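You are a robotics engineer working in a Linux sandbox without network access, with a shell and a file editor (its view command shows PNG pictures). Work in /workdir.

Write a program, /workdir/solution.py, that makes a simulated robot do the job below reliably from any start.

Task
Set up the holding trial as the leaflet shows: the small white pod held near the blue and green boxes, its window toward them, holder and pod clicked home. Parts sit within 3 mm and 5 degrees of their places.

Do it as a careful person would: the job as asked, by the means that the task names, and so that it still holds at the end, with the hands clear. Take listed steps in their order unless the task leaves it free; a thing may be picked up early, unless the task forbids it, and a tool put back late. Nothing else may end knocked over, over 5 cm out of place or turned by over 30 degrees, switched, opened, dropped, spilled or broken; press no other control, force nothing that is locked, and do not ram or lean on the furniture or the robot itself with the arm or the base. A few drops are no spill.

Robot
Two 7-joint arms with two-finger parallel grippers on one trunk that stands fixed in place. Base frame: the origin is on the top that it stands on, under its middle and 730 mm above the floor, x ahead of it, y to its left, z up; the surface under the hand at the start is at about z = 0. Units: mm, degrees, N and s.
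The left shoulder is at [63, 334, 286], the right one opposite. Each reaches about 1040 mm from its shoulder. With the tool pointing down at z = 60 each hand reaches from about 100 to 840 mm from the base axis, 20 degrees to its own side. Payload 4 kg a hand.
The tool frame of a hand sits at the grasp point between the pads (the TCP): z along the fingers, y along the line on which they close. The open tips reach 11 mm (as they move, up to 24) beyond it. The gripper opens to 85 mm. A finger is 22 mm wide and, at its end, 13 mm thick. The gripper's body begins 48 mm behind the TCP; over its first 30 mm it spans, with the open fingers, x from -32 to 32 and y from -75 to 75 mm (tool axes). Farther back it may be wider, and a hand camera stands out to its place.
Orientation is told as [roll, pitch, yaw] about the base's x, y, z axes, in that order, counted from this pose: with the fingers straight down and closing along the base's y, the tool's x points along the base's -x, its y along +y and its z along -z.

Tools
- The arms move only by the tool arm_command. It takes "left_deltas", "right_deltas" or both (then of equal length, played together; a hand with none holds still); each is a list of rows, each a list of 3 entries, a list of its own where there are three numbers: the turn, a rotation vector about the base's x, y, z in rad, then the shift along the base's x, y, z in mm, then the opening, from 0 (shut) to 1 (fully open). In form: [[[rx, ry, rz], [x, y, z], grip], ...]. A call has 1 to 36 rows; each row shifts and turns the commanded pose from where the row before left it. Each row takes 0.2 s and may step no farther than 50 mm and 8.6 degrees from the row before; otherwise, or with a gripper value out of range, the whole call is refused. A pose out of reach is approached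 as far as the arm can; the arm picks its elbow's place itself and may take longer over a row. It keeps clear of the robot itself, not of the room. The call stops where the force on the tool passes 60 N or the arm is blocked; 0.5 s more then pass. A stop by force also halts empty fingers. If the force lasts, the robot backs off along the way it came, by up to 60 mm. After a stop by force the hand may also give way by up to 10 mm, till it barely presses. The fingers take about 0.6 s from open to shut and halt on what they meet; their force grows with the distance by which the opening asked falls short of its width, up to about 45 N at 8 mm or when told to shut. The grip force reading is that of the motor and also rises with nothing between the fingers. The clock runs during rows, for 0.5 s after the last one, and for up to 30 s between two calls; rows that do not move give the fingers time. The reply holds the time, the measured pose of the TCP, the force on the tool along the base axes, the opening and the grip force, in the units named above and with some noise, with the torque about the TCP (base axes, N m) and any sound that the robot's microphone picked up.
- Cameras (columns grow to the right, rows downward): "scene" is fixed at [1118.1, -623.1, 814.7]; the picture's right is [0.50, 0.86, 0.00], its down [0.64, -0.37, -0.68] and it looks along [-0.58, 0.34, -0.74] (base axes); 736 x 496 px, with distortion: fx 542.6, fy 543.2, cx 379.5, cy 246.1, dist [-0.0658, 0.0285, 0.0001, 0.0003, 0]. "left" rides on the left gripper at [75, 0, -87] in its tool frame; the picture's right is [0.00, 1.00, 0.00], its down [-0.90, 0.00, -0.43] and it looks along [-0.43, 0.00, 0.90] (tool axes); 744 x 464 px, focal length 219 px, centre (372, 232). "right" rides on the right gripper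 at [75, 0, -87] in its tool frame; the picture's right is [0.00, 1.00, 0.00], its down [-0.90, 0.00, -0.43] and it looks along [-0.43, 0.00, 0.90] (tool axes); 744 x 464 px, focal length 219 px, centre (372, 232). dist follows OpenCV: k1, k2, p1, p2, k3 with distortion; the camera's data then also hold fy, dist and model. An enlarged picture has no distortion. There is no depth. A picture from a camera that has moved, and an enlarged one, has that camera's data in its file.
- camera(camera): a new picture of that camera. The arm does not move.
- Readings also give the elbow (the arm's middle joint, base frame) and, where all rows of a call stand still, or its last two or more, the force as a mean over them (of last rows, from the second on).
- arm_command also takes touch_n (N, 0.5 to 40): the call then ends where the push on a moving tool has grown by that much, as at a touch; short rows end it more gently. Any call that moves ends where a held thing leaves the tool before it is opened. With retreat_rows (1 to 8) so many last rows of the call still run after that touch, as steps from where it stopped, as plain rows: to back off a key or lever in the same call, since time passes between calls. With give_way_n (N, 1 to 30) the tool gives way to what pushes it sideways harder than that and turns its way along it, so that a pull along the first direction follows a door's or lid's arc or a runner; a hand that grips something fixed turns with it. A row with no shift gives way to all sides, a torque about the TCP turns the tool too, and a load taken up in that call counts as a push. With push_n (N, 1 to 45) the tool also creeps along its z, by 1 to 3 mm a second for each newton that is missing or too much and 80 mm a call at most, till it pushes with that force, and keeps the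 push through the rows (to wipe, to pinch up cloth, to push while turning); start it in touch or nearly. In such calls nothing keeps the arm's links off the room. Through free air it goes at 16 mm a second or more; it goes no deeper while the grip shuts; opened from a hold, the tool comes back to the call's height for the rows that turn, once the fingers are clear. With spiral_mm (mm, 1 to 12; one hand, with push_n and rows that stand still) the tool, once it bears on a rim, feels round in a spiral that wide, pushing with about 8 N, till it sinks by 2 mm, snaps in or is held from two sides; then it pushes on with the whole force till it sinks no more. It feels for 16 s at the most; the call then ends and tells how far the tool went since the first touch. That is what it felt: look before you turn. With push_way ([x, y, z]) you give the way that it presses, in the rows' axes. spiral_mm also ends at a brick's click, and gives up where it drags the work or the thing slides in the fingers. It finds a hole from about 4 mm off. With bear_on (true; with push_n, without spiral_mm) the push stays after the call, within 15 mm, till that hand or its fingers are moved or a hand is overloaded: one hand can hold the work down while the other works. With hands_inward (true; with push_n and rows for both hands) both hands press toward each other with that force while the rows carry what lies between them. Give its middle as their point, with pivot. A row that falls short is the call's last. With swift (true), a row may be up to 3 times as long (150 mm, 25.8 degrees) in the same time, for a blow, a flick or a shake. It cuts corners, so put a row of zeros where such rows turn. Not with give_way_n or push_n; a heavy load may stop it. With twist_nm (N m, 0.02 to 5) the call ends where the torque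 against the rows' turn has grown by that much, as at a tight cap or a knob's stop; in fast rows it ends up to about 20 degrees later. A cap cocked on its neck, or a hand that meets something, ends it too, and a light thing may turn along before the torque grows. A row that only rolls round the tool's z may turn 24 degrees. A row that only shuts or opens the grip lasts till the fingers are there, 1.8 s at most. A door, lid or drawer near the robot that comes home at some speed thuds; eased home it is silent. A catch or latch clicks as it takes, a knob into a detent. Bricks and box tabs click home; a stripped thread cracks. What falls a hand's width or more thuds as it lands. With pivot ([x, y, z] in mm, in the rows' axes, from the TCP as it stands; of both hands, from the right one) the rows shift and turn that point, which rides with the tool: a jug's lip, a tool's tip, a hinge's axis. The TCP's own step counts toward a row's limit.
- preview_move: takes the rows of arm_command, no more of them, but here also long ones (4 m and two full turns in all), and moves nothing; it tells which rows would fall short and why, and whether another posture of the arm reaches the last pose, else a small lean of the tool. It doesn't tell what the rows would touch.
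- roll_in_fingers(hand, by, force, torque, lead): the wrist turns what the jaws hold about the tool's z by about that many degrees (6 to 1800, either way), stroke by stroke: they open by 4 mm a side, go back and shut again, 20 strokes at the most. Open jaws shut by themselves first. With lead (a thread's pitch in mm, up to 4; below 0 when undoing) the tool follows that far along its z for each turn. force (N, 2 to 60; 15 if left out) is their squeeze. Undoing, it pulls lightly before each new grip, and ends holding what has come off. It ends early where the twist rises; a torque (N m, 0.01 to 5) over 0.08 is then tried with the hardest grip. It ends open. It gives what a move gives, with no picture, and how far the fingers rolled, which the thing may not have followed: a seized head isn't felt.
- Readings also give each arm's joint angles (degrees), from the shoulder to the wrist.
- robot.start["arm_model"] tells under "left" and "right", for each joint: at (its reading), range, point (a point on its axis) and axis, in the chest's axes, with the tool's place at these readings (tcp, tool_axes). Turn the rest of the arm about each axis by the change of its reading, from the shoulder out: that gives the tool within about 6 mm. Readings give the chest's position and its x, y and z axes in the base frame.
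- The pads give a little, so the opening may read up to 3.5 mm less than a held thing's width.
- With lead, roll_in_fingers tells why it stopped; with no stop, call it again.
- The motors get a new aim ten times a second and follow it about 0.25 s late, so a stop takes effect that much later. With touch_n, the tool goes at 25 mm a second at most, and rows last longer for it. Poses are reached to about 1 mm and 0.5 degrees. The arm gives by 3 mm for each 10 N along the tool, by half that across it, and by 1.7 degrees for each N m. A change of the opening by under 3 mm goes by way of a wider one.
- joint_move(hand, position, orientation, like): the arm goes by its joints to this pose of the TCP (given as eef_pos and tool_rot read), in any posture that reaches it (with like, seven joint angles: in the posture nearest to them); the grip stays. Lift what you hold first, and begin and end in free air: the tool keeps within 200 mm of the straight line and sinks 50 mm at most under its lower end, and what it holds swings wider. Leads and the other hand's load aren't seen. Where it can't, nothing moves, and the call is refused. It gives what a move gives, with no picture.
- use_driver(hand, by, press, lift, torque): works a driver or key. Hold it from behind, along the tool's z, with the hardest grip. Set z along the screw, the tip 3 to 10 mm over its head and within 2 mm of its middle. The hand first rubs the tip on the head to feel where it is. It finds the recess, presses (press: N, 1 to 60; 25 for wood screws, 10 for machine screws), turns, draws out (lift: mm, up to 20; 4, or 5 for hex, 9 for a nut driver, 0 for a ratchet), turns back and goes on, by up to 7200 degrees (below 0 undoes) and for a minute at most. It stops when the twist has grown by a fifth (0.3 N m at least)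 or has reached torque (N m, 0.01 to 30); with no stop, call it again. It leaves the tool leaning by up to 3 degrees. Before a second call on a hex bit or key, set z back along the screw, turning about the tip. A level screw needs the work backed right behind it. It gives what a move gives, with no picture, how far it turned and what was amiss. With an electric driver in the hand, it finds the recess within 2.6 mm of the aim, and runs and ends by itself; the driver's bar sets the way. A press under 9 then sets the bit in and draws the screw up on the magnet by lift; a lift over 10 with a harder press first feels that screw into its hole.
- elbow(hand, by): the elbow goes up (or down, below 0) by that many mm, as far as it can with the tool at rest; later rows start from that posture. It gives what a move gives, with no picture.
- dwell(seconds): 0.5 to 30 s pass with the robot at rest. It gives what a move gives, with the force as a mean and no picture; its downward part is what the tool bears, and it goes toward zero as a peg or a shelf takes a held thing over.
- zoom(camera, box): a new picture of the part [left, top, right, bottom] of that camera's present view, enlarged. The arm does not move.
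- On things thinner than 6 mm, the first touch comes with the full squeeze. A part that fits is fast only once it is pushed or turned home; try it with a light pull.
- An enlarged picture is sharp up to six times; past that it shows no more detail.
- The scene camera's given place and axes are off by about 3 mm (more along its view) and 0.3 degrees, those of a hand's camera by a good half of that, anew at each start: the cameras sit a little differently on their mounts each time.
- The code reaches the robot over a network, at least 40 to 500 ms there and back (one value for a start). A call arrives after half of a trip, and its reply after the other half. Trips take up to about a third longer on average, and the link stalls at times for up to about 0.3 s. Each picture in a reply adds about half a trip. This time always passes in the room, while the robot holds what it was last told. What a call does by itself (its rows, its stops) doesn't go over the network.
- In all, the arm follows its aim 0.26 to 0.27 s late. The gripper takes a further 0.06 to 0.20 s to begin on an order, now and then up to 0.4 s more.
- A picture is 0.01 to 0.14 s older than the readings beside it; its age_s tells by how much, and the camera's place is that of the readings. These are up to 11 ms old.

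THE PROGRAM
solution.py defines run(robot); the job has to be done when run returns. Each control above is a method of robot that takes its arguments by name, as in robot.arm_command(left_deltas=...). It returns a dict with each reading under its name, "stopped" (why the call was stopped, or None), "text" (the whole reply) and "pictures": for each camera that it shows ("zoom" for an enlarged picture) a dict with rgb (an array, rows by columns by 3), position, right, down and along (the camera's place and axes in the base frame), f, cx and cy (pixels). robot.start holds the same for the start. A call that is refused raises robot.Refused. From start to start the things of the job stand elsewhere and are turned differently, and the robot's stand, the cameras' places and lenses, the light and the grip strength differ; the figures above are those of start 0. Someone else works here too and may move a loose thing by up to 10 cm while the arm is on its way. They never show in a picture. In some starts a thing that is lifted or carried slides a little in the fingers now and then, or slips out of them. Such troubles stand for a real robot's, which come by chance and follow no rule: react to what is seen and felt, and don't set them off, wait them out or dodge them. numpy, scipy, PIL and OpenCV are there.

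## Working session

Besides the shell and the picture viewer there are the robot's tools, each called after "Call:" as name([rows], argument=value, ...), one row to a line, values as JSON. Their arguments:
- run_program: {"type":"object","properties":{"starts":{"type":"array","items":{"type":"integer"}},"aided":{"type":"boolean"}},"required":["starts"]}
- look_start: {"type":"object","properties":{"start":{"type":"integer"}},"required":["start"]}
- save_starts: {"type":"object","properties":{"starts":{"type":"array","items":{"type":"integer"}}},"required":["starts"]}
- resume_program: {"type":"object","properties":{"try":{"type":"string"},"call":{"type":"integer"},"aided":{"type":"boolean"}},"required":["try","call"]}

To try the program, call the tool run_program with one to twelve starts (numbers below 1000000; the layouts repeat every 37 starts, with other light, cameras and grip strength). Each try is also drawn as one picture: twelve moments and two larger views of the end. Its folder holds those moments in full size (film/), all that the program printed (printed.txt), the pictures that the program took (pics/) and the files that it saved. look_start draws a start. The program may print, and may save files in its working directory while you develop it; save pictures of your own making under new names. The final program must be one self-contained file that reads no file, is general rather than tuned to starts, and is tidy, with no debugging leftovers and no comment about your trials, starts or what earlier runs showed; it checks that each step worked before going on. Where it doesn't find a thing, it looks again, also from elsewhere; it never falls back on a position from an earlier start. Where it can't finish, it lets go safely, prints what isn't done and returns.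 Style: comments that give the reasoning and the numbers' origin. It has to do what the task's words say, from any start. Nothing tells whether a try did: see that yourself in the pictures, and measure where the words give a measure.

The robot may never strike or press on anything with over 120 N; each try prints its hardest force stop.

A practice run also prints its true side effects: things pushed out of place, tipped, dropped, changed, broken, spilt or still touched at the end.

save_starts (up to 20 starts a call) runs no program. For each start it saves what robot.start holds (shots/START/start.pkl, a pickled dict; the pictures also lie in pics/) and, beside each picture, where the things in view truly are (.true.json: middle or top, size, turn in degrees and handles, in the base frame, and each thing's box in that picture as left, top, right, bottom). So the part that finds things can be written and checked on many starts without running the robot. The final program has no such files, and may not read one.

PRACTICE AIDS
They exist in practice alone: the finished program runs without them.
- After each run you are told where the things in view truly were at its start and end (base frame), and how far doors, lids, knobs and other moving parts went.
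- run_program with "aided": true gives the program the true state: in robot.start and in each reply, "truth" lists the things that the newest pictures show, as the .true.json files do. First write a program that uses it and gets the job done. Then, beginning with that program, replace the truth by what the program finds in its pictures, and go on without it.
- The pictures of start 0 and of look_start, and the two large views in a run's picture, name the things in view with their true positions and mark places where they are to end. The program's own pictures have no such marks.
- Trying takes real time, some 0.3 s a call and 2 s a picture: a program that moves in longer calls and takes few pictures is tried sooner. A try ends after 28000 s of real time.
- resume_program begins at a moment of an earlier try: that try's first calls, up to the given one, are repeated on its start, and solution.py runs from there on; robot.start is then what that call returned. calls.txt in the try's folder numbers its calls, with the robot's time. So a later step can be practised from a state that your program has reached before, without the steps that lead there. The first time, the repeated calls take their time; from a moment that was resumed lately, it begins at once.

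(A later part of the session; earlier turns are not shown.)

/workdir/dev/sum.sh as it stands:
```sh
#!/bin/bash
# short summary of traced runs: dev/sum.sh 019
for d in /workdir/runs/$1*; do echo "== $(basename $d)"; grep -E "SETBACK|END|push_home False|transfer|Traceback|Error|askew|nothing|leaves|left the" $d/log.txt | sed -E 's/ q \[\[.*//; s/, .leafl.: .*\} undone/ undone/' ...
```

Call:
run_program(starts=[13,12,15,16,17,19,20,23,25,27,34,35], aided=true)

```text
start 13: the program ran to its end; ended at 597 s after 264 calls; force stops 0; side effects: none; picture: runs/022_start13/film.png
truly, at the start (base frame, mm): green trial box middle [782.0, -539.0, 21.0], turned -65.0 degrees; blue trial box middle [623.0, -600.0, 31.0], turned 67.0 degrees; pod holder middle [272.0, -333.0, 17.0], turned 118.0 degrees; small white pod middle [268.0, -174.0, 34.0], turned 132.0 degrees; leaflet middle [362.0, -587.0, 133.0], turned 134.0 degrees; parts mat middle [266.0, -170.0, 2.0], turned 132.0 degrees; trial plate middle [520.0, -286.0, 17.0], turned 135.0 degrees
truly, at the end (base frame, mm): green trial box middle [545.0, -312.0, 30.0], turned 135.0 degrees; blue trial box middle [536.0, -303.0, 74.0], turned 135.0 degrees; pod holder middle [473.0, -239.0, 73.0], turned 135.0 degrees; small white pod middle [473.0, -240.0, 122.0], turned 135.0 degrees; trial plate middle [520.0, -286.0, 17.0], turned 135.0 degrees; parts mat middle [266.0, -170.0, 2.0], turned 132.0 degrees; leaflet middle [362.0, -587.0, 133.0], turned 134.0 degrees

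start 12: the program ran to its end; ended at 441 s after 230 calls; force stops 0; side effects: none; picture: runs/022_start12/film.png
truly, at the start (base frame, mm): green trial box middle [696.0, -397.0, 21.0], turned -87.0 degrees; blue trial box middle [577.0, -462.0, 31.0], turned -108.0 degrees; pod holder middle [225.0, -261.0, 57.0], turned -127.0 degrees; small white pod middle [480.0, -106.0, 30.0], turned 93.0 degrees; leaflet middle [388.0, -527.0, 133.0], turned 148.0 degrees; parts mat middle [339.0, -127.0, 2.0], turned 135.0 degrees; trial plate middle [520.0, -286.0, 17.0], turned 135.0 degrees
truly, at the end (base frame, mm): green trial box middle [545.0, -312.0, 30.0], turned 135.0 degrees; blue trial box middle [536.0, -303.0, 74.0], turned -45.0 degrees; pod holder middle [473.0, -239.0, 73.0], turned 135.0 degrees; small white pod middle [473.0, -240.0, 122.0], turned 135.0 degrees; trial plate middle [520.0, -286.0, 17.0], turned 135.0 degrees; parts mat middle [339.0, -127.0, 2.0], turned 135.0 degrees; leaflet middle [388.0, -527.0, 133.0], turned 148.0 degrees

start 15: the program ran to its end; ended at 488 s after 235 calls; force stops 0; side effects: none; picture: runs/022_start15/film.png
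truly, at the start (base frame, mm): green trial box middle [770.0, -400.0, 21.0], turned -51.0 degrees; blue trial box middle [724.0, -536.0, 31.0], turned 129.0 degrees; pod holder middle [275.0, -283.0, 57.0], turned 127.0 degrees; small white pod middle [367.0, -59.0, 34.0], turned 58.0 degrees; leaflet middle [414.0, -503.0, 133.0], turned 136.0 degrees; parts mat middle [363.0, -124.0, 2.0], turned 124.0 degrees; trial plate middle [520.0, -286.0, 17.0], turned 135.0 degrees
truly, at the end (base frame, mm): green trial box middle [545.0, -312.0, 30.0], turned 135.0 degrees; blue trial box middle [536.0, -304.0, 74.0], turned -45.0 degrees; pod holder middle [473.0, -240.0, 73.0], turned 135.0 degrees; small white pod middle [473.0, -240.0, 122.0], turned 135.0 degrees; leaflet middle [414.0, -503.0, 133.0], turned 136.0 degrees; trial plate middle [520.0, -286.0, 17.0], turned 135.0 degrees; parts mat middle [363.0, -124.0, 2.0], turned 124.0 degrees

start 16: the program ran to its end; ended at 501 s after 233 calls; force stops 0; side effects: none; picture: runs/022_start16/film.png
truly, at the start (base frame, mm): green trial box middle [748.0, -382.0, 21.0], turned 31.0 degrees; blue trial box middle [772.0, -488.0, 31.0], turned 29.0 degrees; pod holder middle [377.0, -120.0, 61.0], turned -123.0 degrees; small white pod middle [578.0, -185.0, 30.0], turned -88.0 degrees; parts mat middle [374.0, -76.0, 2.0], turned 139.0 degrees; leaflet middle [395.0, -536.0, 133.0], turned 149.0 degrees; trial plate middle [520.0, -286.0, 17.0], turned 135.0 degrees
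truly, at the end (base frame, mm): green trial box middle [545.0, -312.0, 30.0], turned 135.0 degrees; blue trial box middle [537.0, -304.0, 74.0], turned -44.0 degrees; pod holder middle [472.0, -239.0, 73.0], turned 135.0 degrees; small white pod middle [473.0, -240.0, 122.0], turned 135.0 degrees; parts mat middle [374.0, -76.0, 2.0], turned 139.0 degrees; trial plate middle [520.0, -286.0, 17.0], turned 135.0 degrees

start 17: the program ran to its end; ended at 630 s after 281 calls; force stops 0; side effects: none; picture: runs/022_start17/film.png
truly, at the start (base frame, mm): green trial box middle [759.0, -527.0, 21.0], turned 34.0 degrees; blue trial box middle [602.0, -574.0, 31.0], turned -180.0 degrees; pod holder middle [425.0, -193.0, 61.0], turned -101.0 degrees; small white pod middle [542.0, -174.0, 33.0], turned 166.0 degrees; leaflet middle [314.0, -514.0, 133.0], turned 136.0 degrees; parts mat middle [436.0, -140.0, 2.0], turned 107.0 degrees; trial plate middle [590.0, -357.0, 17.0], turned 135.0 degrees
truly, at the end (base frame, mm): green trial box middle [616.0, -383.0, 30.0], turned 135.0 degrees; blue trial box middle [607.0, -374.0, 74.0], turned 135.0 degrees; pod holder middle [543.0, -311.0, 73.0], turned 135.0 degrees; small white pod middle [543.0, -312.0, 122.0], turned 135.0 degrees; leaflet middle [314.0, -514.0, 133.0], turned 136.0 degrees; trial plate middle [590.0, -357.0, 17.0], turned 135.0 degrees; parts mat middle [436.0, -140.0, 2.0], turned 107.0 degrees

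start 19: the program ran to its end; ended at 760 s after 349 calls; force stops 0; side effects: none; picture: runs/022_start19/film.png
truly, at the start (base frame, mm): green trial box middle [719.0, -369.0, 21.0], turned -113.0 degrees; blue trial box middle [587.0, -490.0, 31.0], turned -52.0 degrees; pod holder middle [212.0, -151.0, 57.0], turned 79.0 degrees; small white pod middle [284.0, -109.0, 32.0], turned -83.0 degrees; leaflet middle [327.0, -525.0, 133.0], turned 136.0 degrees; trial plate middle [520.0, -286.0, 17.0], turned 135.0 degrees; parts mat middle [362.0, -143.0, 2.0], turned 127.0 degrees
truly, at the end (base frame, mm): green trial box middle [546.0, -312.0, 30.0], turned 135.0 degrees; blue trial box middle [538.0, -303.0, 74.0], turned 135.0 degrees; pod holder middle [473.0, -240.0, 73.0], turned 135.0 degrees; small white pod middle [473.0, -240.0, 122.0], turned 135.0 degrees; parts mat middle [362.0, -143.0, 2.0], turned 127.0 degrees; trial plate middle [520.0, -286.0, 17.0], turned 135.0 degrees; leaflet middle [327.0, -525.0, 133.0], turned 136.0 degrees
Setback: stopped in row 24 (right hand): the held thing left the tool; the commanded pose is now the measured one

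start 20: the program ran to its end; ended at 552 s after 238 calls; force stops 0; side effects: none; picture: runs/022_start20/film.png
truly, at the start (base frame, mm): green trial box middle [782.0, -423.0, 21.0], turned -159.0 degrees; blue trial box middle [698.0, -535.0, 31.0], turned -8.0 degrees; pod holder middle [208.0, -295.0, 57.0], turned 151.0 degrees; small white pod middle [371.0, -101.0, 34.0], turned 60.0 degrees; leaflet middle [332.0, -542.0, 133.0], turned 131.0 degrees; trial plate middle [520.0, -286.0, 17.0], turned 135.0 degrees; parts mat middle [338.0, -86.0, 2.0], turned 97.0 degrees
truly, at the end (base frame, mm): green trial box middle [545.0, -312.0, 30.0], turned 135.0 degrees; blue trial box middle [537.0, -304.0, 74.0], turned -45.0 degrees; pod holder middle [473.0, -240.0, 73.0], turned 135.0 degrees; small white pod middle [473.0, -240.0, 122.0], turned 135.0 degrees; trial plate middle [520.0, -286.0, 17.0], turned 135.0 degrees; parts mat middle [338.0, -86.0, 2.0], turned 97.0 degrees; leaflet middle [332.0, -542.0, 133.0], turned 131.0 degrees

start 23: the program ran to its end; ended at 662 s after 277 calls; force stops 0; side effects: none; picture: runs/022_start23/film.png
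truly, at the start (base frame, mm): green trial box middle [730.0, -456.0, 21.0], turned -81.0 degrees; blue trial box middle [819.0, -553.0, 31.0], turned -91.0 degrees; pod holder middle [303.0, -198.0, 61.0], turned -120.0 degrees; small white pod middle [504.0, -112.0, 30.0], turned -43.0 degrees; leaflet middle [456.0, -537.0, 133.0], turned 136.0 degrees; trial plate middle [555.0, -322.0, 17.0], turned 135.0 degrees; parts mat middle [309.0, -176.0, 2.0], turned 112.0 degrees
truly, at the end (base frame, mm): green trial box middle [581.0, -347.0, 30.0], turned 135.0 degrees; blue trial box middle [573.0, -339.0, 74.0], turned 135.0 degrees; pod holder middle [508.0, -275.0, 74.0], turned 135.0 degrees; small white pod middle [508.0, -275.0, 123.0], turned 135.0 degrees; trial plate middle [555.0, -322.0, 17.0], turned 135.0 degrees; leaflet middle [456.0, -537.0, 133.0], turned 136.0 degrees; parts mat middle [309.0, -176.0, 2.0], turned 112.0 degrees
Setback: the green box is not where it should be

start 25: the program ran to its end; ended at 492 s after 233 calls; force stops 0; side effects: none; picture: runs/022_start25/film.png
truly, at the start (base frame, mm): green trial box middle [689.0, -501.0, 21.0], turned 29.0 degrees; blue trial box middle [777.0, -626.0, 31.0], turned 153.0 degrees; pod holder middle [389.0, -351.0, 57.0], turned -123.0 degrees; small white pod middle [406.0, -179.0, 34.0], turned -163.0 degrees; leaflet middle [401.0, -603.0, 133.0], turned 126.0 degrees; parts mat middle [393.0, -147.0, 2.0], turned 161.0 degrees; trial plate middle [555.0, -322.0, 17.0], turned 135.0 degrees
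truly, at the end (base frame, mm): green trial box middle [580.0, -347.0, 30.0], turned 135.0 degrees; blue trial box middle [572.0, -338.0, 74.0], turned -45.0 degrees; pod holder middle [508.0, -275.0, 73.0], turned 135.0 degrees; small white pod middle [509.0, -275.0, 122.0], turned 135.0 degrees; parts mat middle [393.0, -147.0, 2.0], turned 161.0 degrees; trial plate middle [555.0, -322.0, 17.0], turned 135.0 degrees

start 27: the program ran to its end; ended at 486 s after 234 calls; force stops 0; side effects: none; picture: runs/022_start27/film.png
truly, at the start (base frame, mm): green trial box middle [806.0, -382.0, 21.0], turned -35.0 degrees; blue trial box middle [607.0, -486.0, 31.0], turned 4.0 degrees; pod holder middle [235.0, -232.0, 61.0], turned 6.0 degrees; small white pod middle [380.0, -11.0, 30.0], turned 18.0 degrees; leaflet middle [308.0, -550.0, 133.0], turned 132.0 degrees; parts mat middle [326.0, -178.0, 2.0], turned 143.0 degrees; trial plate middle [520.0, -286.0, 17.0], turned 135.0 degrees
truly, at the end (base frame, mm): green trial box middle [546.0, -312.0, 30.0], turned 135.0 degrees; blue trial box middle [537.0, -303.0, 74.0], turned -45.0 degrees; pod holder middle [473.0, -239.0, 73.0], turned 135.0 degrees; small white pod middle [473.0, -240.0, 122.0], turned 135.0 degrees; trial plate middle [520.0, -286.0, 17.0], turned 135.0 degrees; parts mat middle [326.0, -178.0, 2.0], turned 143.0 degrees; leaflet middle [308.0, -550.0, 133.0], turned 132.0 degrees

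start 34: the program ran to its end; ended at 557 s after 271 calls; force stops 0; side effects: none; picture: runs/022_start34/film.png
truly, at the start (base frame, mm): green trial box middle [711.0, -360.0, 21.0], turned 57.0 degrees; blue trial box middle [552.0, -480.0, 31.0], turned -9.0 degrees; pod holder middle [358.0, -337.0, 57.0], turned 154.0 degrees; small white pod middle [246.0, -111.0, 32.0], turned 91.0 degrees; leaflet middle [308.0, -508.0, 133.0], turned 134.0 degrees; trial plate middle [520.0, -286.0, 17.0], turned 135.0 degrees; parts mat middle [319.0, -156.0, 2.0], turned 122.0 degrees
truly, at the end (base frame, mm): green trial box middle [545.0, -312.0, 30.0], turned 135.0 degrees; blue trial box middle [536.0, -303.0, 74.0], turned -45.0 degrees; pod holder middle [472.0, -239.0, 73.0], turned 135.0 degrees; small white pod middle [472.0, -239.0, 123.0], turned 135.0 degrees; trial plate middle [520.0, -286.0, 17.0], turned 135.0 degrees; parts mat middle [319.0, -156.0, 2.0], turned 122.0 degrees; leaflet middle [308.0, -508.0, 133.0], turned 134.0 degrees
Setback: the green box is not where it should be

start 35: the program ran to its end; ended at 472 s after 235 calls; force stops 0; side effects: none; picture: runs/022_start35/film.png
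truly, at the start (base frame, mm): green trial box middle [628.0, -221.0, 21.0], turned 136.0 degrees; blue trial box middle [712.0, -501.0, 31.0], turned 29.0 degrees; pod holder middle [447.0, -271.0, 61.0], turned 163.0 degrees; small white pod middle [414.0, -78.0, 30.0], turned -165.0 degrees; leaflet middle [441.0, -602.0, 133.0], turned 151.0 degrees; parts mat middle [457.0, -183.0, 2.0], turned 136.0 degrees; trial plate middle [590.0, -357.0, 17.0], turned 135.0 degrees
truly, at the end (base frame, mm): green trial box middle [616.0, -382.0, 30.0], turned 135.0 degrees; blue trial box middle [607.0, -373.0, 74.0], turned 135.0 degrees; pod holder middle [544.0, -311.0, 73.0], turned 135.0 degrees; small white pod middle [544.0, -311.0, 122.0], turned 135.0 degrees; trial plate middle [590.0, -357.0, 17.0], turned 135.0 degrees; parts mat middle [457.0, -183.0, 2.0], turned 136.0 degrees; leaflet middle [441.0, -602.0, 133.0], turned 151.0 degrees
```

```bash
cd /workdir; dev/sum.sh 022 190 | grep -v "transfer w" ; grep -E "press aim|push_home|confirm (hold|pod)|search (hold|pod)" runs/022_start17/log.txt | cut -c1-200
```

```text
== 022_start12
 441.3 c230 END {'green': ((545, -312, 30), 135.0, 0), 'blue ': ((536, -303, 74), -45.0, 0), 'holde': ((473, -239, 73), 135.0, 0), 'pod': ((473, -240, 122), 135.0, 0) undone [] real 964s, cp
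== 022_start13
 321.0 c126   transfer: none 1 0s
 597.1 c264 END {'green': ((545, -312, 30), 135.0, 0), 'blue ': ((536, -303, 74), 135.0, 0), 'holde': ((473, -239, 73), 135.0, 0), 'pod': ((473, -240, 122), 135.0, 0) undone [] real 1050s, c
== 022_start15
 488.1 c235 END {'green': ((545, -312, 30), 135.0, 0), 'blue ': ((536, -304, 74), -45.0, 0), 'holde': ((473, -240, 73), 135.0, 0), 'pod': ((473, -240, 122), 135.0, 0) undone [] real 993s, cp
== 022_start16
 501.3 c233 END {'green': ((545, -312, 30), 135.0, 0), 'blue ': ((537, -304, 74), -44.0, 0), 'holde': ((472, -239, 73), 135.0, 0), 'pod': ((473, -240, 122), 135.0, 0) undone [] real 984s, cp
== 022_start17
 629.8 c281 END {'green': ((616, -383, 30), 135.0, 0), 'blue ': ((607, -374, 74), 135.0, 0), 'holde': ((543, -311, 73), 135.0, 1), 'pod': ((543, -312, 122), 135.0, 1) undone [] real 1036s, c
== 022_start19
 449.6 c199     arm_command {} heard thud stopped in row 24 : the held thing left the tool; the comm [347.5, -147.5, 228.7] w 0.2 
 456.8 c199 !! SETBACK in carry : stopped in row 24 (right hand): the held thing left the tool; the commanded pose is now the measured one
 583.6 c260   transfer: none 1 0s
 760.4 c349 END {'green': ((546, -312, 30), 135.0, 0), 'blue ': ((538, -303, 74), 135.0, 0), 'holde': ((473, -240, 73), 135.0, 0), 'pod': ((473, -240, 122), 135.0, 0) undone [] real 1161s, c
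== 022_start20
 551.7 c238 END {'green': ((545, -312, 30), 135.0, 0), 'blue ': ((537, -304, 74), -45.0, 0), 'holde': ((473, -240, 73), 135.0, 0), 'pod': ((473, -240, 122), 135.0, 0) undone [] real 1032s, c
== 022_start23
 162.8 c52 !! SETBACK in confirm : the green box is not where it should be
 661.4 c277 END {'green': ((581, -347, 30), 135.0, 0), 'blue ': ((573, -339, 74), 135.0, 0), 'holde': ((508, -275, 74), 135.0, 0), 'pod': ((508, -275, 123), 135.0, 0) undone [] real 1085s, c
== 022_start25
 492.4 c233 END {'green': ((580, -347, 30), 135.0, 0), 'blue ': ((572, -338, 74), -45.0, 0), 'holde': ((508, -275, 73), 135.0, 0), 'pod': ((509, -275, 122), 135.0, 0) undone [] real 979s, cp
== 022_start27
 486.1 c234 END {'green': ((546, -312, 30), 135.0, 0), 'blue ': ((537, -303, 74), -45.0, 0), 'holde': ((473, -239, 73), 135.0, 0), 'pod': ((473, -240, 122), 135.0, 0) undone [] real 991s, cp
== 022_start34
 158.3 c56 !! SETBACK in confirm : the green box is not where it should be
 556.5 c271 END {'green': ((545, -312, 30), 135.0, 0), 'blue ': ((536, -303, 74), -45.0, 0), 'holde': ((472, -239, 73), 135.0, 1), 'pod': ((472, -239, 123), 135.0, 1) undone [] real 1041s, c
== 022_start35
 471.8 c235 END {'green': ((616, -382, 30), 135.0, 0), 'blue ': ((607, -373, 74), 135.0, 0), 'holde': ((544, -311, 73), 135.0, 1), 'pod': ((544, -311, 122), 135.0, 1) undone [] real 991s, cp
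  42.5 c13   search holde v[0, 1, 2, 3] m0.40 e779 iv2.4 (425.0,-193.6,60.9) y-94.9 t1.1 T(425, -193, 61) y-101 t0 rival m0.24 e379  75s
  42.5 c13   search pod v[0, 1, 2, 3] m0.51 e504 iv2.1 (542.8,-177.8,29.5) y164.5 t2.9 T(542, -174, 33) y166 t9 rival m0.55 e474  189s
 214.6 c72   push_home True snapped False err place [0.8 0.4] F [-0.2, -0.4, -0.2]
 291.4 c109   push_home True snapped False err place [0.7 0.9] F [0.5, -0.7, 0.5]
 320.8 c124   search holde v[24, 25] m0.72 e932 iv1.3 (424.6,-193.0,60.5) y-101.0 t0.2 T(425, -193, 61) y-101 t0 rival m0.38 e540  15s
 349.1 c131   confirm holde v26 m0.81 iv0.51 moved [0.3 0.3] (424.7,-193.0,60.7) y-101.0 t0.2 T(425, -193, 61) y-101 t0
 396.6 c151      press aim [0. 0. 6.] tool [-0.2 -0.3  6.2] rot [ 0.2  0.5 -0. ] F [-2.3, 0.8, 0.2] snap False
 397.8 c152      press aim [0.1 0.2 4. ] tool [-0.2  0.1  6.2] rot [ 0.   0.4 -0. ] F [-3.2, 0.2, 3.6] snap False
 399.1 c153      press aim [0.2 0.1 2. ] tool [-0.2  0.2  6.2] rot [-0.1  0.5 -0. ] F [-3.5, -0.6, 6.2] snap False
 400.3 c154      press aim [0.4 0.  0. ] tool [ 0.5 -0.4  5.9] rot [ 0.   0.4 -0. ] F [-2.6, 0.7, 7.1] snap False
 401.5 c155      press aim [-0.   0.3 -2. ] tool [ 1.1 -0.5  4.9] rot [-0.2  0.2 -0. ] F [-2.6, -1.3, 10.5] snap False
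 402.7 c156      press aim [-0.8  0.6 -4. ] tool [ 1.2 -0.7  4.5] rot [-0.1 -0.  -0. ] F [-2.7, -0.5, 13.4] snap False
 403.9 c157      press aim [-1.7  1.1 -6. ] tool [ 1.5 -0.8  3.2] rot [-0.4 -0.1 -0. ] F [-2.1, -1.0, 14.8] snap False
 405.1 c158      press aim [-2.7  1.7 -8. ] tool [ 0.8 -1.  -0.7] rot [-0.4 -0.4 -0. ] F [-0.6, -0.7, 11.0] snap True
 406.3 c159      press aim [ 0.8 -1.  -0.7] tool [ 0.9 -0.9 -0.8] rot [-0.4 -0.2 -0. ] F [0.0, -1.2, -2.0] snap True
 406.3 c159   push_home True snapped True err place [1.8 0.4] F [0.0, -1.2, -2.0]
 412.6 c163   confirm holde v31 m0.79 iv0.48 moved [1.2 1.1] (543.9,-311.0,73.2) y134.9 t1.0 T(544, -311, 73) y135 t1
 443.4 c181   confirm holde v34 m0.82 iv0.52 moved [0.5 0.5] (544.7,-310.7,73.4) y134.7 t1.3 T(544, -311, 73) y135 t1
 473.7 c198      press aim [ 0.   0.  10.7] tool [-0.9  0.3 10.7] rot [ 0.2 -0.6 -0.1] F [2.9, 0.4, -3.3] snap False
 475.0 c199      press aim [ 0.6 -0.2  8.7] tool [-0.5  0.3 10.7] rot [ 0.1 -0.4 -0.1] F [1.8, 0.1, -0.5] snap False
 476.2 c200      press aim [ 0.9 -0.4  6.7] tool [-0.1 -0.  10.2] rot [ 0.3 -0.2 -0. ] F [1.2, 1.3, 3.1] snap False
 477.4 c201      press aim [ 1.  -0.4  4.7] tool [ 0.  -0.2  8.5] rot [ 0.3 -0.2 -0. ] F [-0.1, 0.3, 3.1] snap False
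 478.6 c202      press aim [ 1.  -0.2  2.7] tool [-0.4  0.3  6.6] rot [ 0.2 -0.3 -0.1] F [0.8, 0.7, 3.6] snap False
 479.8 c203      press aim [ 1.2 -0.4  0.7] tool [-0.3 -0.1  5.9] rot [ 0.3 -0.4 -0. ] F [-0.4, 0.4, 5.9] snap False
 481.0 c204      press aim [ 1.4 -0.3 -1.3] tool [0.1 0.2 5.4] rot [ 0.2 -0.2 -0.1] F [-0.6, -0.1, 8.1] snap False
 482.2 c205      press aim [ 1.3 -0.4 -3.3] tool [0.7 0.2 4.7] rot [ 0.1 -0.1 -0.1] F [-2.0, 0.1, 10.4] snap False
 483.4 c206      press aim [ 0.8 -0.5 -5.3] tool [0.9 0.1 3.9] rot [ 0.1 -0.5 -0.1] F [-1.1, 0.1, 13.8] snap False
 484.6 c207      press aim [ 0.2 -0.6 -7.3] tool [ 0.7 -0.1  1.3] rot [ 0.1 -0.8 -0.1] F [1.3, -0.3, 11.1] snap False
 485.8 c208      press aim [-0.4 -0.5 -9.3] tool [ 0.7 -0.1 -0.2] rot [-0.  -0.7 -0.1] F [0.9, -1.5, 11.3] snap True
 487.1 c209      press aim [ 0.7 -0.1 -0.2] tool [ 0.3  0.1 -0.2] rot [-0.1 -0.9 -0.2] F [3.2, -0.3, -3.6] snap True
 487.1 c209   push_home True snapped True err place [0.9 0.9] F [3.2, -0.3, -3.6]
 493.4 c213   confirm holde v39 m0.82 iv0.52 moved [0.5 0.4] (543.4,-309.8,72.7) y134.8 t0.3 T(543, -310, 73) y135 t0
 518.5 c226   search pod v[40, 41] m0.64 e471 iv1.4 (542.1,-173.5,32.9) y166.7 t9.0 T(542, -174, 33) y166 t10 rival m0.35 e289  6s
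 540.1 c234   confirm pod v42 m0.63 iv0.70 moved [0.3 0.9] (542.1,-173.4,33.2) y165.9 t9.4 T(542, -174, 33) y166 t10
 560.5 c245   confirm holde v45 m0.74 iv0.30 moved [0.2 0.2] (543.6,-309.8,72.8) y134.7 t0.4 T(543, -310, 73) y135 t0
 577.4 c252      press aim [0. 0. 0.] tool [ 0.2 -0.7  0. ] rot [ 0.1  0.  -0.1] F [0.9, 2.7, -3.6] snap True
 578.6 c253      press aim [-0.2  0.5 -2. ] tool [ 0.  -0.7  0. ] rot [ 0.1 -0.1 -0.1] F [1.7, 0.7, 2.2] snap True
 579.8 c254      press aim [-0.2  1.  -4. ] tool [-0.2 -0.5  0. ] rot [-0.1 -0.3 -0.2] F [1.2, 0.2, 5.7] snap True
 580.8 c255      press aim [-0.2 -0.5  0. ] tool [-0.4 -0.6  0. ] rot [ 0.1 -0.3 -0.1] F [1.5, 3.2, -0.5] snap True
 580.8 c255   push_home True snapped True err place [0.4 0.6] F [1.5, 3.2, -0.5]
 587.3 c259   confirm pod v47 m0.78 iv0.61 moved [1.2 0.4] (543.4,-311.5,122.0) y134.7 t0.5 T(543, -312, 122) y135 t1
```

```bash
cd /workdir && for s in 12 13 15 16 19 20 23 25 27 34 35; do echo "== $s"; awk '/STEP/{print} /press aim/{if ($0 ~ /snap True/ && !seen){print prev; print; seen=1} prev=$0} /push_home/{seen=0} /confirm (hold|pod)/{print}' runs/022_start$s/log.txt | grep -A99 "STEP holder" | cut -c8-170; done
```

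```text
== 12
c112 STEP holder
c131   confirm holde v26 m0.83 iv0.65 moved [0.5 0.6] (225.0,-261.0,56.8) y-126.8 t0.2 T(225, -261, 57) y-127 t0
c157      press aim [-0.3  0.2 -4.7] tool [ 0.2 -0.2  3.6] rot [0.5 0.1 0.3] F [-1.8, 1.8, 14.6] snap False
c158      press aim [-0.4  0.3 -6.7] tool [ 0.3 -0.   0.1] rot [ 0.5 -0.   0.1] F [-3.3, 1.8, 12.9] snap True
c163   confirm holde v31 m0.84 iv0.60 moved [0.4 0.7] (472.5,-239.9,72.7) y135.4 t0.6 T(473, -240, 73) y135 t0
c163 STEP pod
c182   confirm pod v34 m0.67 iv0.41 moved [0.4 0.4] (480.4,-106.5,29.7) y93.4 t1.3 T(480, -106, 30) y93 t0
c193   confirm holde v37 m0.66 iv0.20 moved [0.4 0.3] (472.4,-239.5,72.8) y135.3 t0.4 T(473, -240, 73) y135 t0
c159      press aim [ 0.3 -0.   0.1] tool [ 0.3 -0.1  0.2] rot [0.6 0.  0.2] F [-0.2, 3.3, -0.3] snap True
c200      press aim [0.  0.  0.2] tool [0.3 0.3 0.2] rot [ 0.1 -0.2  0. ] F [-0.7, 1.0, -3.0] snap True
c207   confirm pod v39 m0.69 iv0.37 moved [1.  0.3] (473.5,-239.6,121.9) y135.3 t0.5 T(473, -240, 122) y135 t0
c207 STEP blue box
c218 STEP pod
== 13
c114 STEP holder
c132   confirm holde v26 m0.77 iv0.49 moved [0.2 0.5] (271.6,-333.3,17.8) y109.0 t87.5 T(272, -333, 17) y118 t88
c146 STEP holder
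c167   confirm holde v31 m0.76 iv0.55 moved [0.5 0.6] (385.3,-55.6,17.0) y147.8 t87.3 T(385, -56, 17) y149 t88
c192      press aim [-1.  -2.5 -2.7] tool [-0.1  0.5  3.7] rot [ 0.1 -0.6  0.2] F [-0.2, 1.8, 14.7] snap False
c193      press aim [-1.  -2.9 -4.7] tool [0.4 0.3 0.2] rot [ 0.2 -0.3  0.2] F [-0.1, 3.2, 10.5] snap True
c198   confirm holde v36 m0.77 iv0.47 moved [0.2 0.4] (472.4,-239.7,72.5) y135.1 t0.3 T(472, -240, 73) y135 t0
c198 STEP pod
c215   confirm pod v39 m0.75 iv0.70 moved [0.9 0.6] (267.8,-173.4,34.1) y132.0 t0.0 T(268, -174, 34) y132 t0
c226   confirm holde v42 m0.71 iv0.27 moved [0.4 0.4] (472.1,-239.5,72.6) y135.3 t0.1 T(472, -240, 73) y135 t0
c194      press aim [0.4 0.3 0.2] tool [0.3 0.1 0.2] rot [ 0.3 -0.5  0.3] F [1.3, -0.2, 0.9] snap True
c233      press aim [0.  0.  0.1] tool [-0.4  0.2  0.1] rot [ 0.1 -0.   0.2] F [0.0, 0.0, 0.4] snap True
c240   confirm pod v44 m0.82 iv0.61 moved [0.5 0.6] (473.1,-240.0,121.7) y135.1 t0.9 T(473, -240, 122) y135 t0
c240 STEP blue box
c252 STEP pod
== 15
c119 STEP holder
c137   confirm holde v26 m0.49 iv0.39 moved [0.4 0.3] (275.4,-283.0,56.9) y126.7 t0.5 T(275, -283, 57) y127 t0
c162      press aim [ 0.2  0.5 -3.6] tool [0.2 0.1 4.8] rot [-0.   0.2 -0.1] F [-3.9, 0.8, 14.3] snap False
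c163      press aim [ 0.1  0.5 -5.6] tool [-0.3  0.1  1.1] rot [ 0.   0.2 -0.1] F [-3.9, 1.3, 11.9] snap True
c168   confirm holde v31 m0.63 iv0.36 moved [0.6 0.3] (472.4,-239.6,72.9) y134.7 t0.3 T(473, -240, 73) y135 t0
c168 STEP pod
c187   confirm pod v34 m0.71 iv0.42 moved [0.4 0.5] (366.7,-58.5,34.5) y58.3 t0.1 T(367, -59, 34) y58 t0
c198   confirm holde v37 m0.56 iv0.18 moved [0.3 0.2] (472.6,-239.9,73.0) y134.6 t0.4 T(473, -240, 73) y135 t0
c164      press aim [-0.3  0.1  1.1] tool [-0.2  0.   1.1] rot [ 0.1  0.2 -0.1] F [-1.0, 3.2, 0.5] snap True
c205      press aim [0.  0.  0.3] tool [0.3 0.4 0.3] rot [-0.1  0.1 -0.1] F [-0.8, -2.0, 0.1] snap True
c212   confirm pod v39 m0.69 iv0.38 moved [0.3 0.1] (473.0,-240.1,122.2) y134.8 t0.3 T(473, -240, 122) y135 t0
c212 STEP blue box
c223 STEP pod
== 16
c114 STEP holder
c130   confirm holde v26 m0.82 iv0.54 moved [0.2 0.3] (377.5,-119.7,60.8) y-123.0 t0.2 T(377, -120, 61) y-123 t0
c154      press aim [-0.5  0.1 -4.2] tool [ 0.6 -0.2  4. ] rot [ 0.  -0.4  0.1] F [-2.0, -1.1, 13.5] snap False
c155      press aim [-0.9  0.2 -6.2] tool [ 1.3 -0.6  0.9] rot [ 0.1 -0.6  0.1] F [-0.7, 0.3, 9.8] snap True
c160   confirm holde v31 m0.81 iv0.51 moved [0.8 0.5] (473.2,-239.5,72.9) y134.9 t0.5 T(473, -240, 74) y135 t1
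c160 STEP pod
c181   confirm pod v34 m0.57 iv0.41 moved [0.1 0.6] (578.1,-185.0,30.1) y-87.8 t0.1 T(578, -185, 30) y-88 t0
c194   confirm holde v37 m0.54 iv0.18 moved [0.3 0.5] (473.4,-239.8,73.1) y134.8 t1.0 T(473, -240, 74) y135 t1
c156      press aim [ 1.3 -0.6  0.9] tool [ 1.2 -0.7  0.8] rot [ 0.2 -0.6  0.1] F [0.1, 3.1, -2.5] snap True
c201      press aim [0.  0.  0.2] tool [-0.9  0.1  0.4] rot [-0.3 -0.5  0.1] F [1.2, 0.1, 0.2] snap True
c208   confirm pod v39 m0.65 iv0.35 moved [1.  0.2] (473.0,-239.6,122.2) y134.9 t0.4 T(473, -240, 122) y135 t0
c208 STEP blue box
c221 STEP pod
== 19
c117 STEP holder
c135   confirm holde v26 m0.83 iv0.56 moved [0.3 0.3] (212.0,-150.7,56.8) y79.4 t0.1 T(212, -151, 57) y79 t0
c160      press aim [-2.7  2.  -4.6] tool [ 0.2 -0.1  3.8] rot [ 0.1 -0.5 -0.2] F [-0.1, -0.9, 14.6] snap False
c161      press aim [-2.9  2.  -6.6] tool [0.4 0.4 0.2] rot [-0.1 -0.4 -0.3] F [0.3, -2.1, 9.8] snap True
c166   confirm holde v31 m0.81 iv0.50 moved [0.9 0.4] (473.1,-239.1,72.8) y134.9 t0.3 T(473, -239, 73) y135 t0
c166 STEP pod
c192   confirm pod v35 m0.74 iv0.57 moved [0.7 0.8] (283.6,-109.1,31.5) y-82.9 t12.6 T(284, -109, 32) y-83 t13
c226 STEP blue box
c238 STEP holder
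c249 STEP pod
c267   confirm pod v47 m0.59 iv0.51 moved [0.2 0.3] (384.1,-168.5,17.5) y-38.8 t88.3 T(384, -168, 18) y150 t90
c280 STEP pod
c298   confirm pod v52 m0.59 iv0.70 moved [0.5 0.9] (322.0,47.3,13.4) y-154.2 t90.2 T(322, 48, 14) y-180 t90
c311   confirm holde v55 m0.50 iv0.13 moved [0. 0.] (473.0,-239.5,72.9) y134.9 t0.2 T(473, -239, 73) y135 t0
c162      press aim [0.4 0.4 0.2] tool [0.5 0.2 0.1] rot [ 0.1 -0.4 -0.2] F [-1.2, 1.2, -1.3] snap True
c318      press aim [0.  0.  0.5] tool [ 1.  -0.8  0.6] rot [-0.5 -0.4  0. ] F [0.4, -2.2, 0.3] snap True
c325   confirm pod v57 m0.77 iv0.60 moved [0.2 0.8] (473.3,-239.7,122.2) y134.9 t0.9 T(473, -240, 122) y135 t0
c325 STEP blue box
c338 STEP pod
== 20
c116 STEP holder
c133   confirm holde v26 m0.81 iv0.63 moved [0.6 0.8] (207.7,-295.2,56.7) y151.2 t0.3 T(208, -295, 57) y151 t0
c158      press aim [-1.3  0.5 -4.8] tool [ 0.  -0.   1.9] rot [ 0.1 -0.1  0. ] F [-0.1, 1.5, 11.6] snap False
c159      press aim [-1.3  0.5 -6.8] tool [0.1 0.1 0.6] rot [ 0.2 -0.1  0.1] F [0.2, 1.5, 12.8] snap True
c164   confirm holde v31 m0.81 iv0.57 moved [0.2 0.6] (472.4,-239.5,72.6) y135.1 t0.6 T(473, -240, 73) y135 t0
c164 STEP pod
c189   confirm pod v35 m0.59 iv0.43 moved [0.3 0.9] (371.2,-101.4,34.8) y59.5 t0.4 T(371, -101, 34) y60 t0
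c200   confirm holde v38 m0.62 iv0.18 moved [0.2 0.2] (472.4,-239.6,72.7) y135.3 t0.5 T(473, -240, 73) y135 t0
c160      press aim [0.1 0.1 0.6] tool [ 0.  -0.2  0.6] rot [ 0.4 -0.2  0. ] F [0.8, 3.6, -2.0] snap True
c207      press aim [0. 0. 1.] tool [ 0.  -0.1  1.1] rot [-0.2 -0.  -0.1] F [-0.9, -0.7, -1.9] snap True
c214   confirm pod v40 m0.67 iv0.38 moved [0.4 0.3] (472.9,-240.3,121.9) y134.8 t0.6 T(473, -240, 122) y135 t0
c214 STEP blue box
c226 STEP pod
== 23
c159 STEP holder
c176   confirm holde v33 m0.78 iv0.51 moved [0.6 0.2] (302.6,-198.2,60.2) y-119.6 t0.2 T(303, -198, 61) y-120 t0
c200      press aim [-1.  -0.8 -2.3] tool [0.3 0.1 4.4] rot [-0.2 -0.2  0.2] F [0.2, -0.8, 11.9] snap False
c201      press aim [-1.1 -0.9 -4.3] tool [0.4 0.2 1.3] rot [-0.3 -0.2  0.2] F [-1.0, -0.7, 11.0] snap True
c206   confirm holde v38 m0.79 iv0.49 moved [0.6 0.2] (508.0,-274.9,73.1) y135.1 t0.2 T(508, -275, 74) y135 t0
c206 STEP pod
c226   confirm pod v41 m0.68 iv0.43 moved [0.6 0.4] (503.0,-111.6,29.3) y-42.8 t0.8 T(504, -112, 30) y-43 t0
c239   confirm holde v44 m0.59 iv0.19 moved [0.3 0.4] (507.8,-274.6,73.2) y135.1 t0.4 T(508, -275, 74) y135 t0
c202      press aim [0.4 0.2 1.3] tool [0.4 0.2 1.3] rot [-0.3 -0.2  0.2] F [0.8, -0.4, -0.7] snap True
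c246      press aim [0.  0.  0.8] tool [0.1 1.1 1. ] rot [-0.4  0.1  0.1] F [-1.6, -2.2, -1.3] snap True
c253   confirm pod v46 m0.62 iv0.35 moved [0.5 0.3] (508.6,-274.9,122.4) y135.0 t0.1 T(508, -275, 123) y135 t0
c253 STEP blue box
c265 STEP pod
== 25
c115 STEP holder
c133   confirm holde v26 m0.78 iv0.54 moved [0.3 0.1] (389.1,-350.5,56.8) y-123.3 t0.3 T(389, -351, 57) y-123 t0
c157      press aim [-0.4 -0.1 -3.6] tool [ 0.5 -0.5  4.6] rot [-0.2  0.   0. ] F [-3.1, -1.6, 15.0] snap False
c158      press aim [-0.7  0.3 -5.6] tool [ 0.3 -0.1  0.5] rot [-0.4 -0.1 -0.1] F [-2.0, -1.3, 10.0] snap True
c163   confirm holde v31 m0.81 iv0.52 moved [0.6 0.2] (508.2,-274.5,72.8) y134.8 t0.1 T(508, -275, 73) y135 t0
c163 STEP pod
c184   confirm pod v34 m0.72 iv0.70 moved [0.3 0.2] (406.0,-179.0,34.5) y-163.1 t0.2 T(406, -179, 34) y-163 t0
c196   confirm holde v37 m0.71 iv0.29 moved [0.2 0.2] (508.3,-274.6,72.8) y134.7 t0.1 T(508, -275, 73) y135 t0
c159      press aim [ 0.3 -0.1  0.5] tool [ 0.4 -0.1  0.5] rot [-0.3 -0.1 -0.1] F [-0.2, -0.4, 0.0] snap True
c203      press aim [0.  0.  0.7] tool [ 0.4 -0.2  0.9] rot [-0.3  0.   0. ] F [-0.2, 2.3, -0.6] snap True
c210   confirm pod v39 m0.80 iv0.61 moved [0.8 0.2] (509.0,-274.9,122.4) y134.8 t0.2 T(509, -275, 122) y135 t0
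c210 STEP blue box
c221 STEP pod
== 27
c115 STEP holder
c133   confirm holde v26 m0.83 iv0.56 moved [0.4 0.2] (235.0,-232.0,60.6) y5.5 t0.2 T(235, -232, 61) y6 t0
c158      press aim [-0.6 -0.2 -2.5] tool [0.1 0.  4.4] rot [-0.2 -0.  -0.1] F [-1.5, -2.5, 13.9] snap False
c159      press aim [-0.6 -0.2 -4.5] tool [ 0.1 -0.1  1.1] rot [-0.2 -0.  -0.2] F [-1.0, -2.1, 10.9] snap True
c164   confirm holde v31 m0.81 iv0.50 moved [0.4 0.3] (472.7,-239.4,72.9) y134.7 t0.1 T(472, -239, 73) y135 t0
c164 STEP pod
c183   confirm pod v34 m0.65 iv0.41 moved [0.5 0.4] (379.3,-10.6,29.8) y18.3 t0.3 T(380, -11, 30) y18 t0
c196   confirm holde v37 m0.54 iv0.19 moved [0.4 0.2] (472.3,-239.3,73.0) y134.8 t0.2 T(472, -239, 73) y135 t0
c160      press aim [ 0.1 -0.1  1.1] tool [-0.1  0.2  1. ] rot [-0.4 -0.2 -0.2] F [0.9, 0.1, -2.1] snap True
c203      press aim [0.  0.  0.6] tool [0.1 0.2 0.4] rot [-0.1  0.1  0.2] F [-0.4, -0.9, 1.3] snap True
c210   confirm pod v39 m0.55 iv0.36 moved [0.5 0.4] (473.3,-239.6,122.3) y134.9 t0.3 T(473, -240, 122) y135 t0
c210 STEP blue box
c222 STEP pod
== 34
c158 STEP holder
c176   confirm holde v33 m0.79 iv0.54 moved [0.3 0.4] (357.9,-337.7,56.8) y154.0 t0.3 T(358, -337, 57) y154 t0
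c200      press aim [ 0.  -1.1 -3.2] tool [ 0.2 -0.2  4.2] rot [0.1 0.1 0.2] F [-3.8, -0.3, 12.7] snap False
c201      press aim [-0.1 -1.  -5.2] tool [0.3 0.3 1.3] rot [-0.2  0.2  0.1] F [-2.5, -1.7, 11.3] snap True
c206   confirm holde v38 m0.79 iv0.52 moved [0.6 0.4] (472.1,-239.3,73.0) y135.2 t0.5 T(472, -239, 74) y135 t0
c206 STEP pod
c223   confirm pod v41 m0.66 iv0.43 moved [0.2 0.7] (246.3,-111.1,31.9) y90.4 t11.0 T(246, -111, 32) y91 t10
c234   confirm holde v44 m0.64 iv0.19 moved [0.3 0.2] (472.3,-239.2,73.1) y135.2 t0.3 T(472, -239, 74) y135 t0
c202      press aim [0.3 0.3 1.3] tool [0.1 0.3 1.2] rot [-0.2  0.   0.1] F [-0.8, 0.1, -3.1] snap True
c241      press aim [0.  0.  0.7] tool [-0.4  0.3  0.8] rot [-0.1 -0.2  0. ] F [2.2, -1.6, -0.2] snap True
c248   confirm pod v46 m0.69 iv0.38 moved [0.3 0.4] (472.3,-239.3,122.3) y135.5 t0.5 T(472, -239, 123) y135 t1
c248 STEP blue box
c259 STEP pod
== 35
c112 STEP holder
c129   confirm holde v26 m0.82 iv0.54 moved [0.4 0.1] (447.4,-270.6,60.7) y163.0 t0.2 T(447, -271, 61) y163 t0
c154      press aim [-0.2  0.2 -4.7] tool [ 0.2 -0.   4.3] rot [0.1 0.1 0.2] F [-4.1, 0.1, 14.3] snap False
c155      press aim [-0.3  0.2 -6.7] tool [ 0.3 -0.1  0.4] rot [0.  0.2 0.2] F [-4.1, -0.7, 12.9] snap True
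c160   confirm holde v31 m0.80 iv0.52 moved [0.3 0.1] (543.5,-310.0,72.8) y135.1 t0.1 T(543, -310, 73) y135 t0
c160 STEP pod
c179   confirm pod v34 m0.67 iv0.70 moved [0.9 1.5] (413.7,-78.5,30.0) y-165.0 t0.9 T(414, -78, 30) y-165 t0
c191   confirm holde v37 m0.70 iv0.28 moved [0.3 0.5] (543.6,-309.7,72.9) y134.9 t0.5 T(543, -310, 73) y135 t0
c156      press aim [ 0.3 -0.1  0.4] tool [ 0.3 -0.1  0.4] rot [0.  0.2 0.2] F [0.3, 0.2, -2.5] snap True
c198      press aim [0.  0.  0.1] tool [ 0.1 -0.3  0.1] rot [0.2 0.3 0.2] F [-0.9, 0.9, 0.0] snap True
c205   confirm pod v39 m0.82 iv0.61 moved [0.9 0.3] (544.3,-311.0,122.4) y135.1 t0.3 T(544, -311, 122) y135 t1
c205 STEP blue box
c218 STEP pod
```

```bash
cd /workdir; awk 'length>100{print FILENAME": "FNR": "length}' src/*.py
```

```text
src/30_vision.py: 357: 101
src/30_vision.py: 378: 101
src/50_planning.py: 232: 101
src/50_planning.py: 264: 102
```

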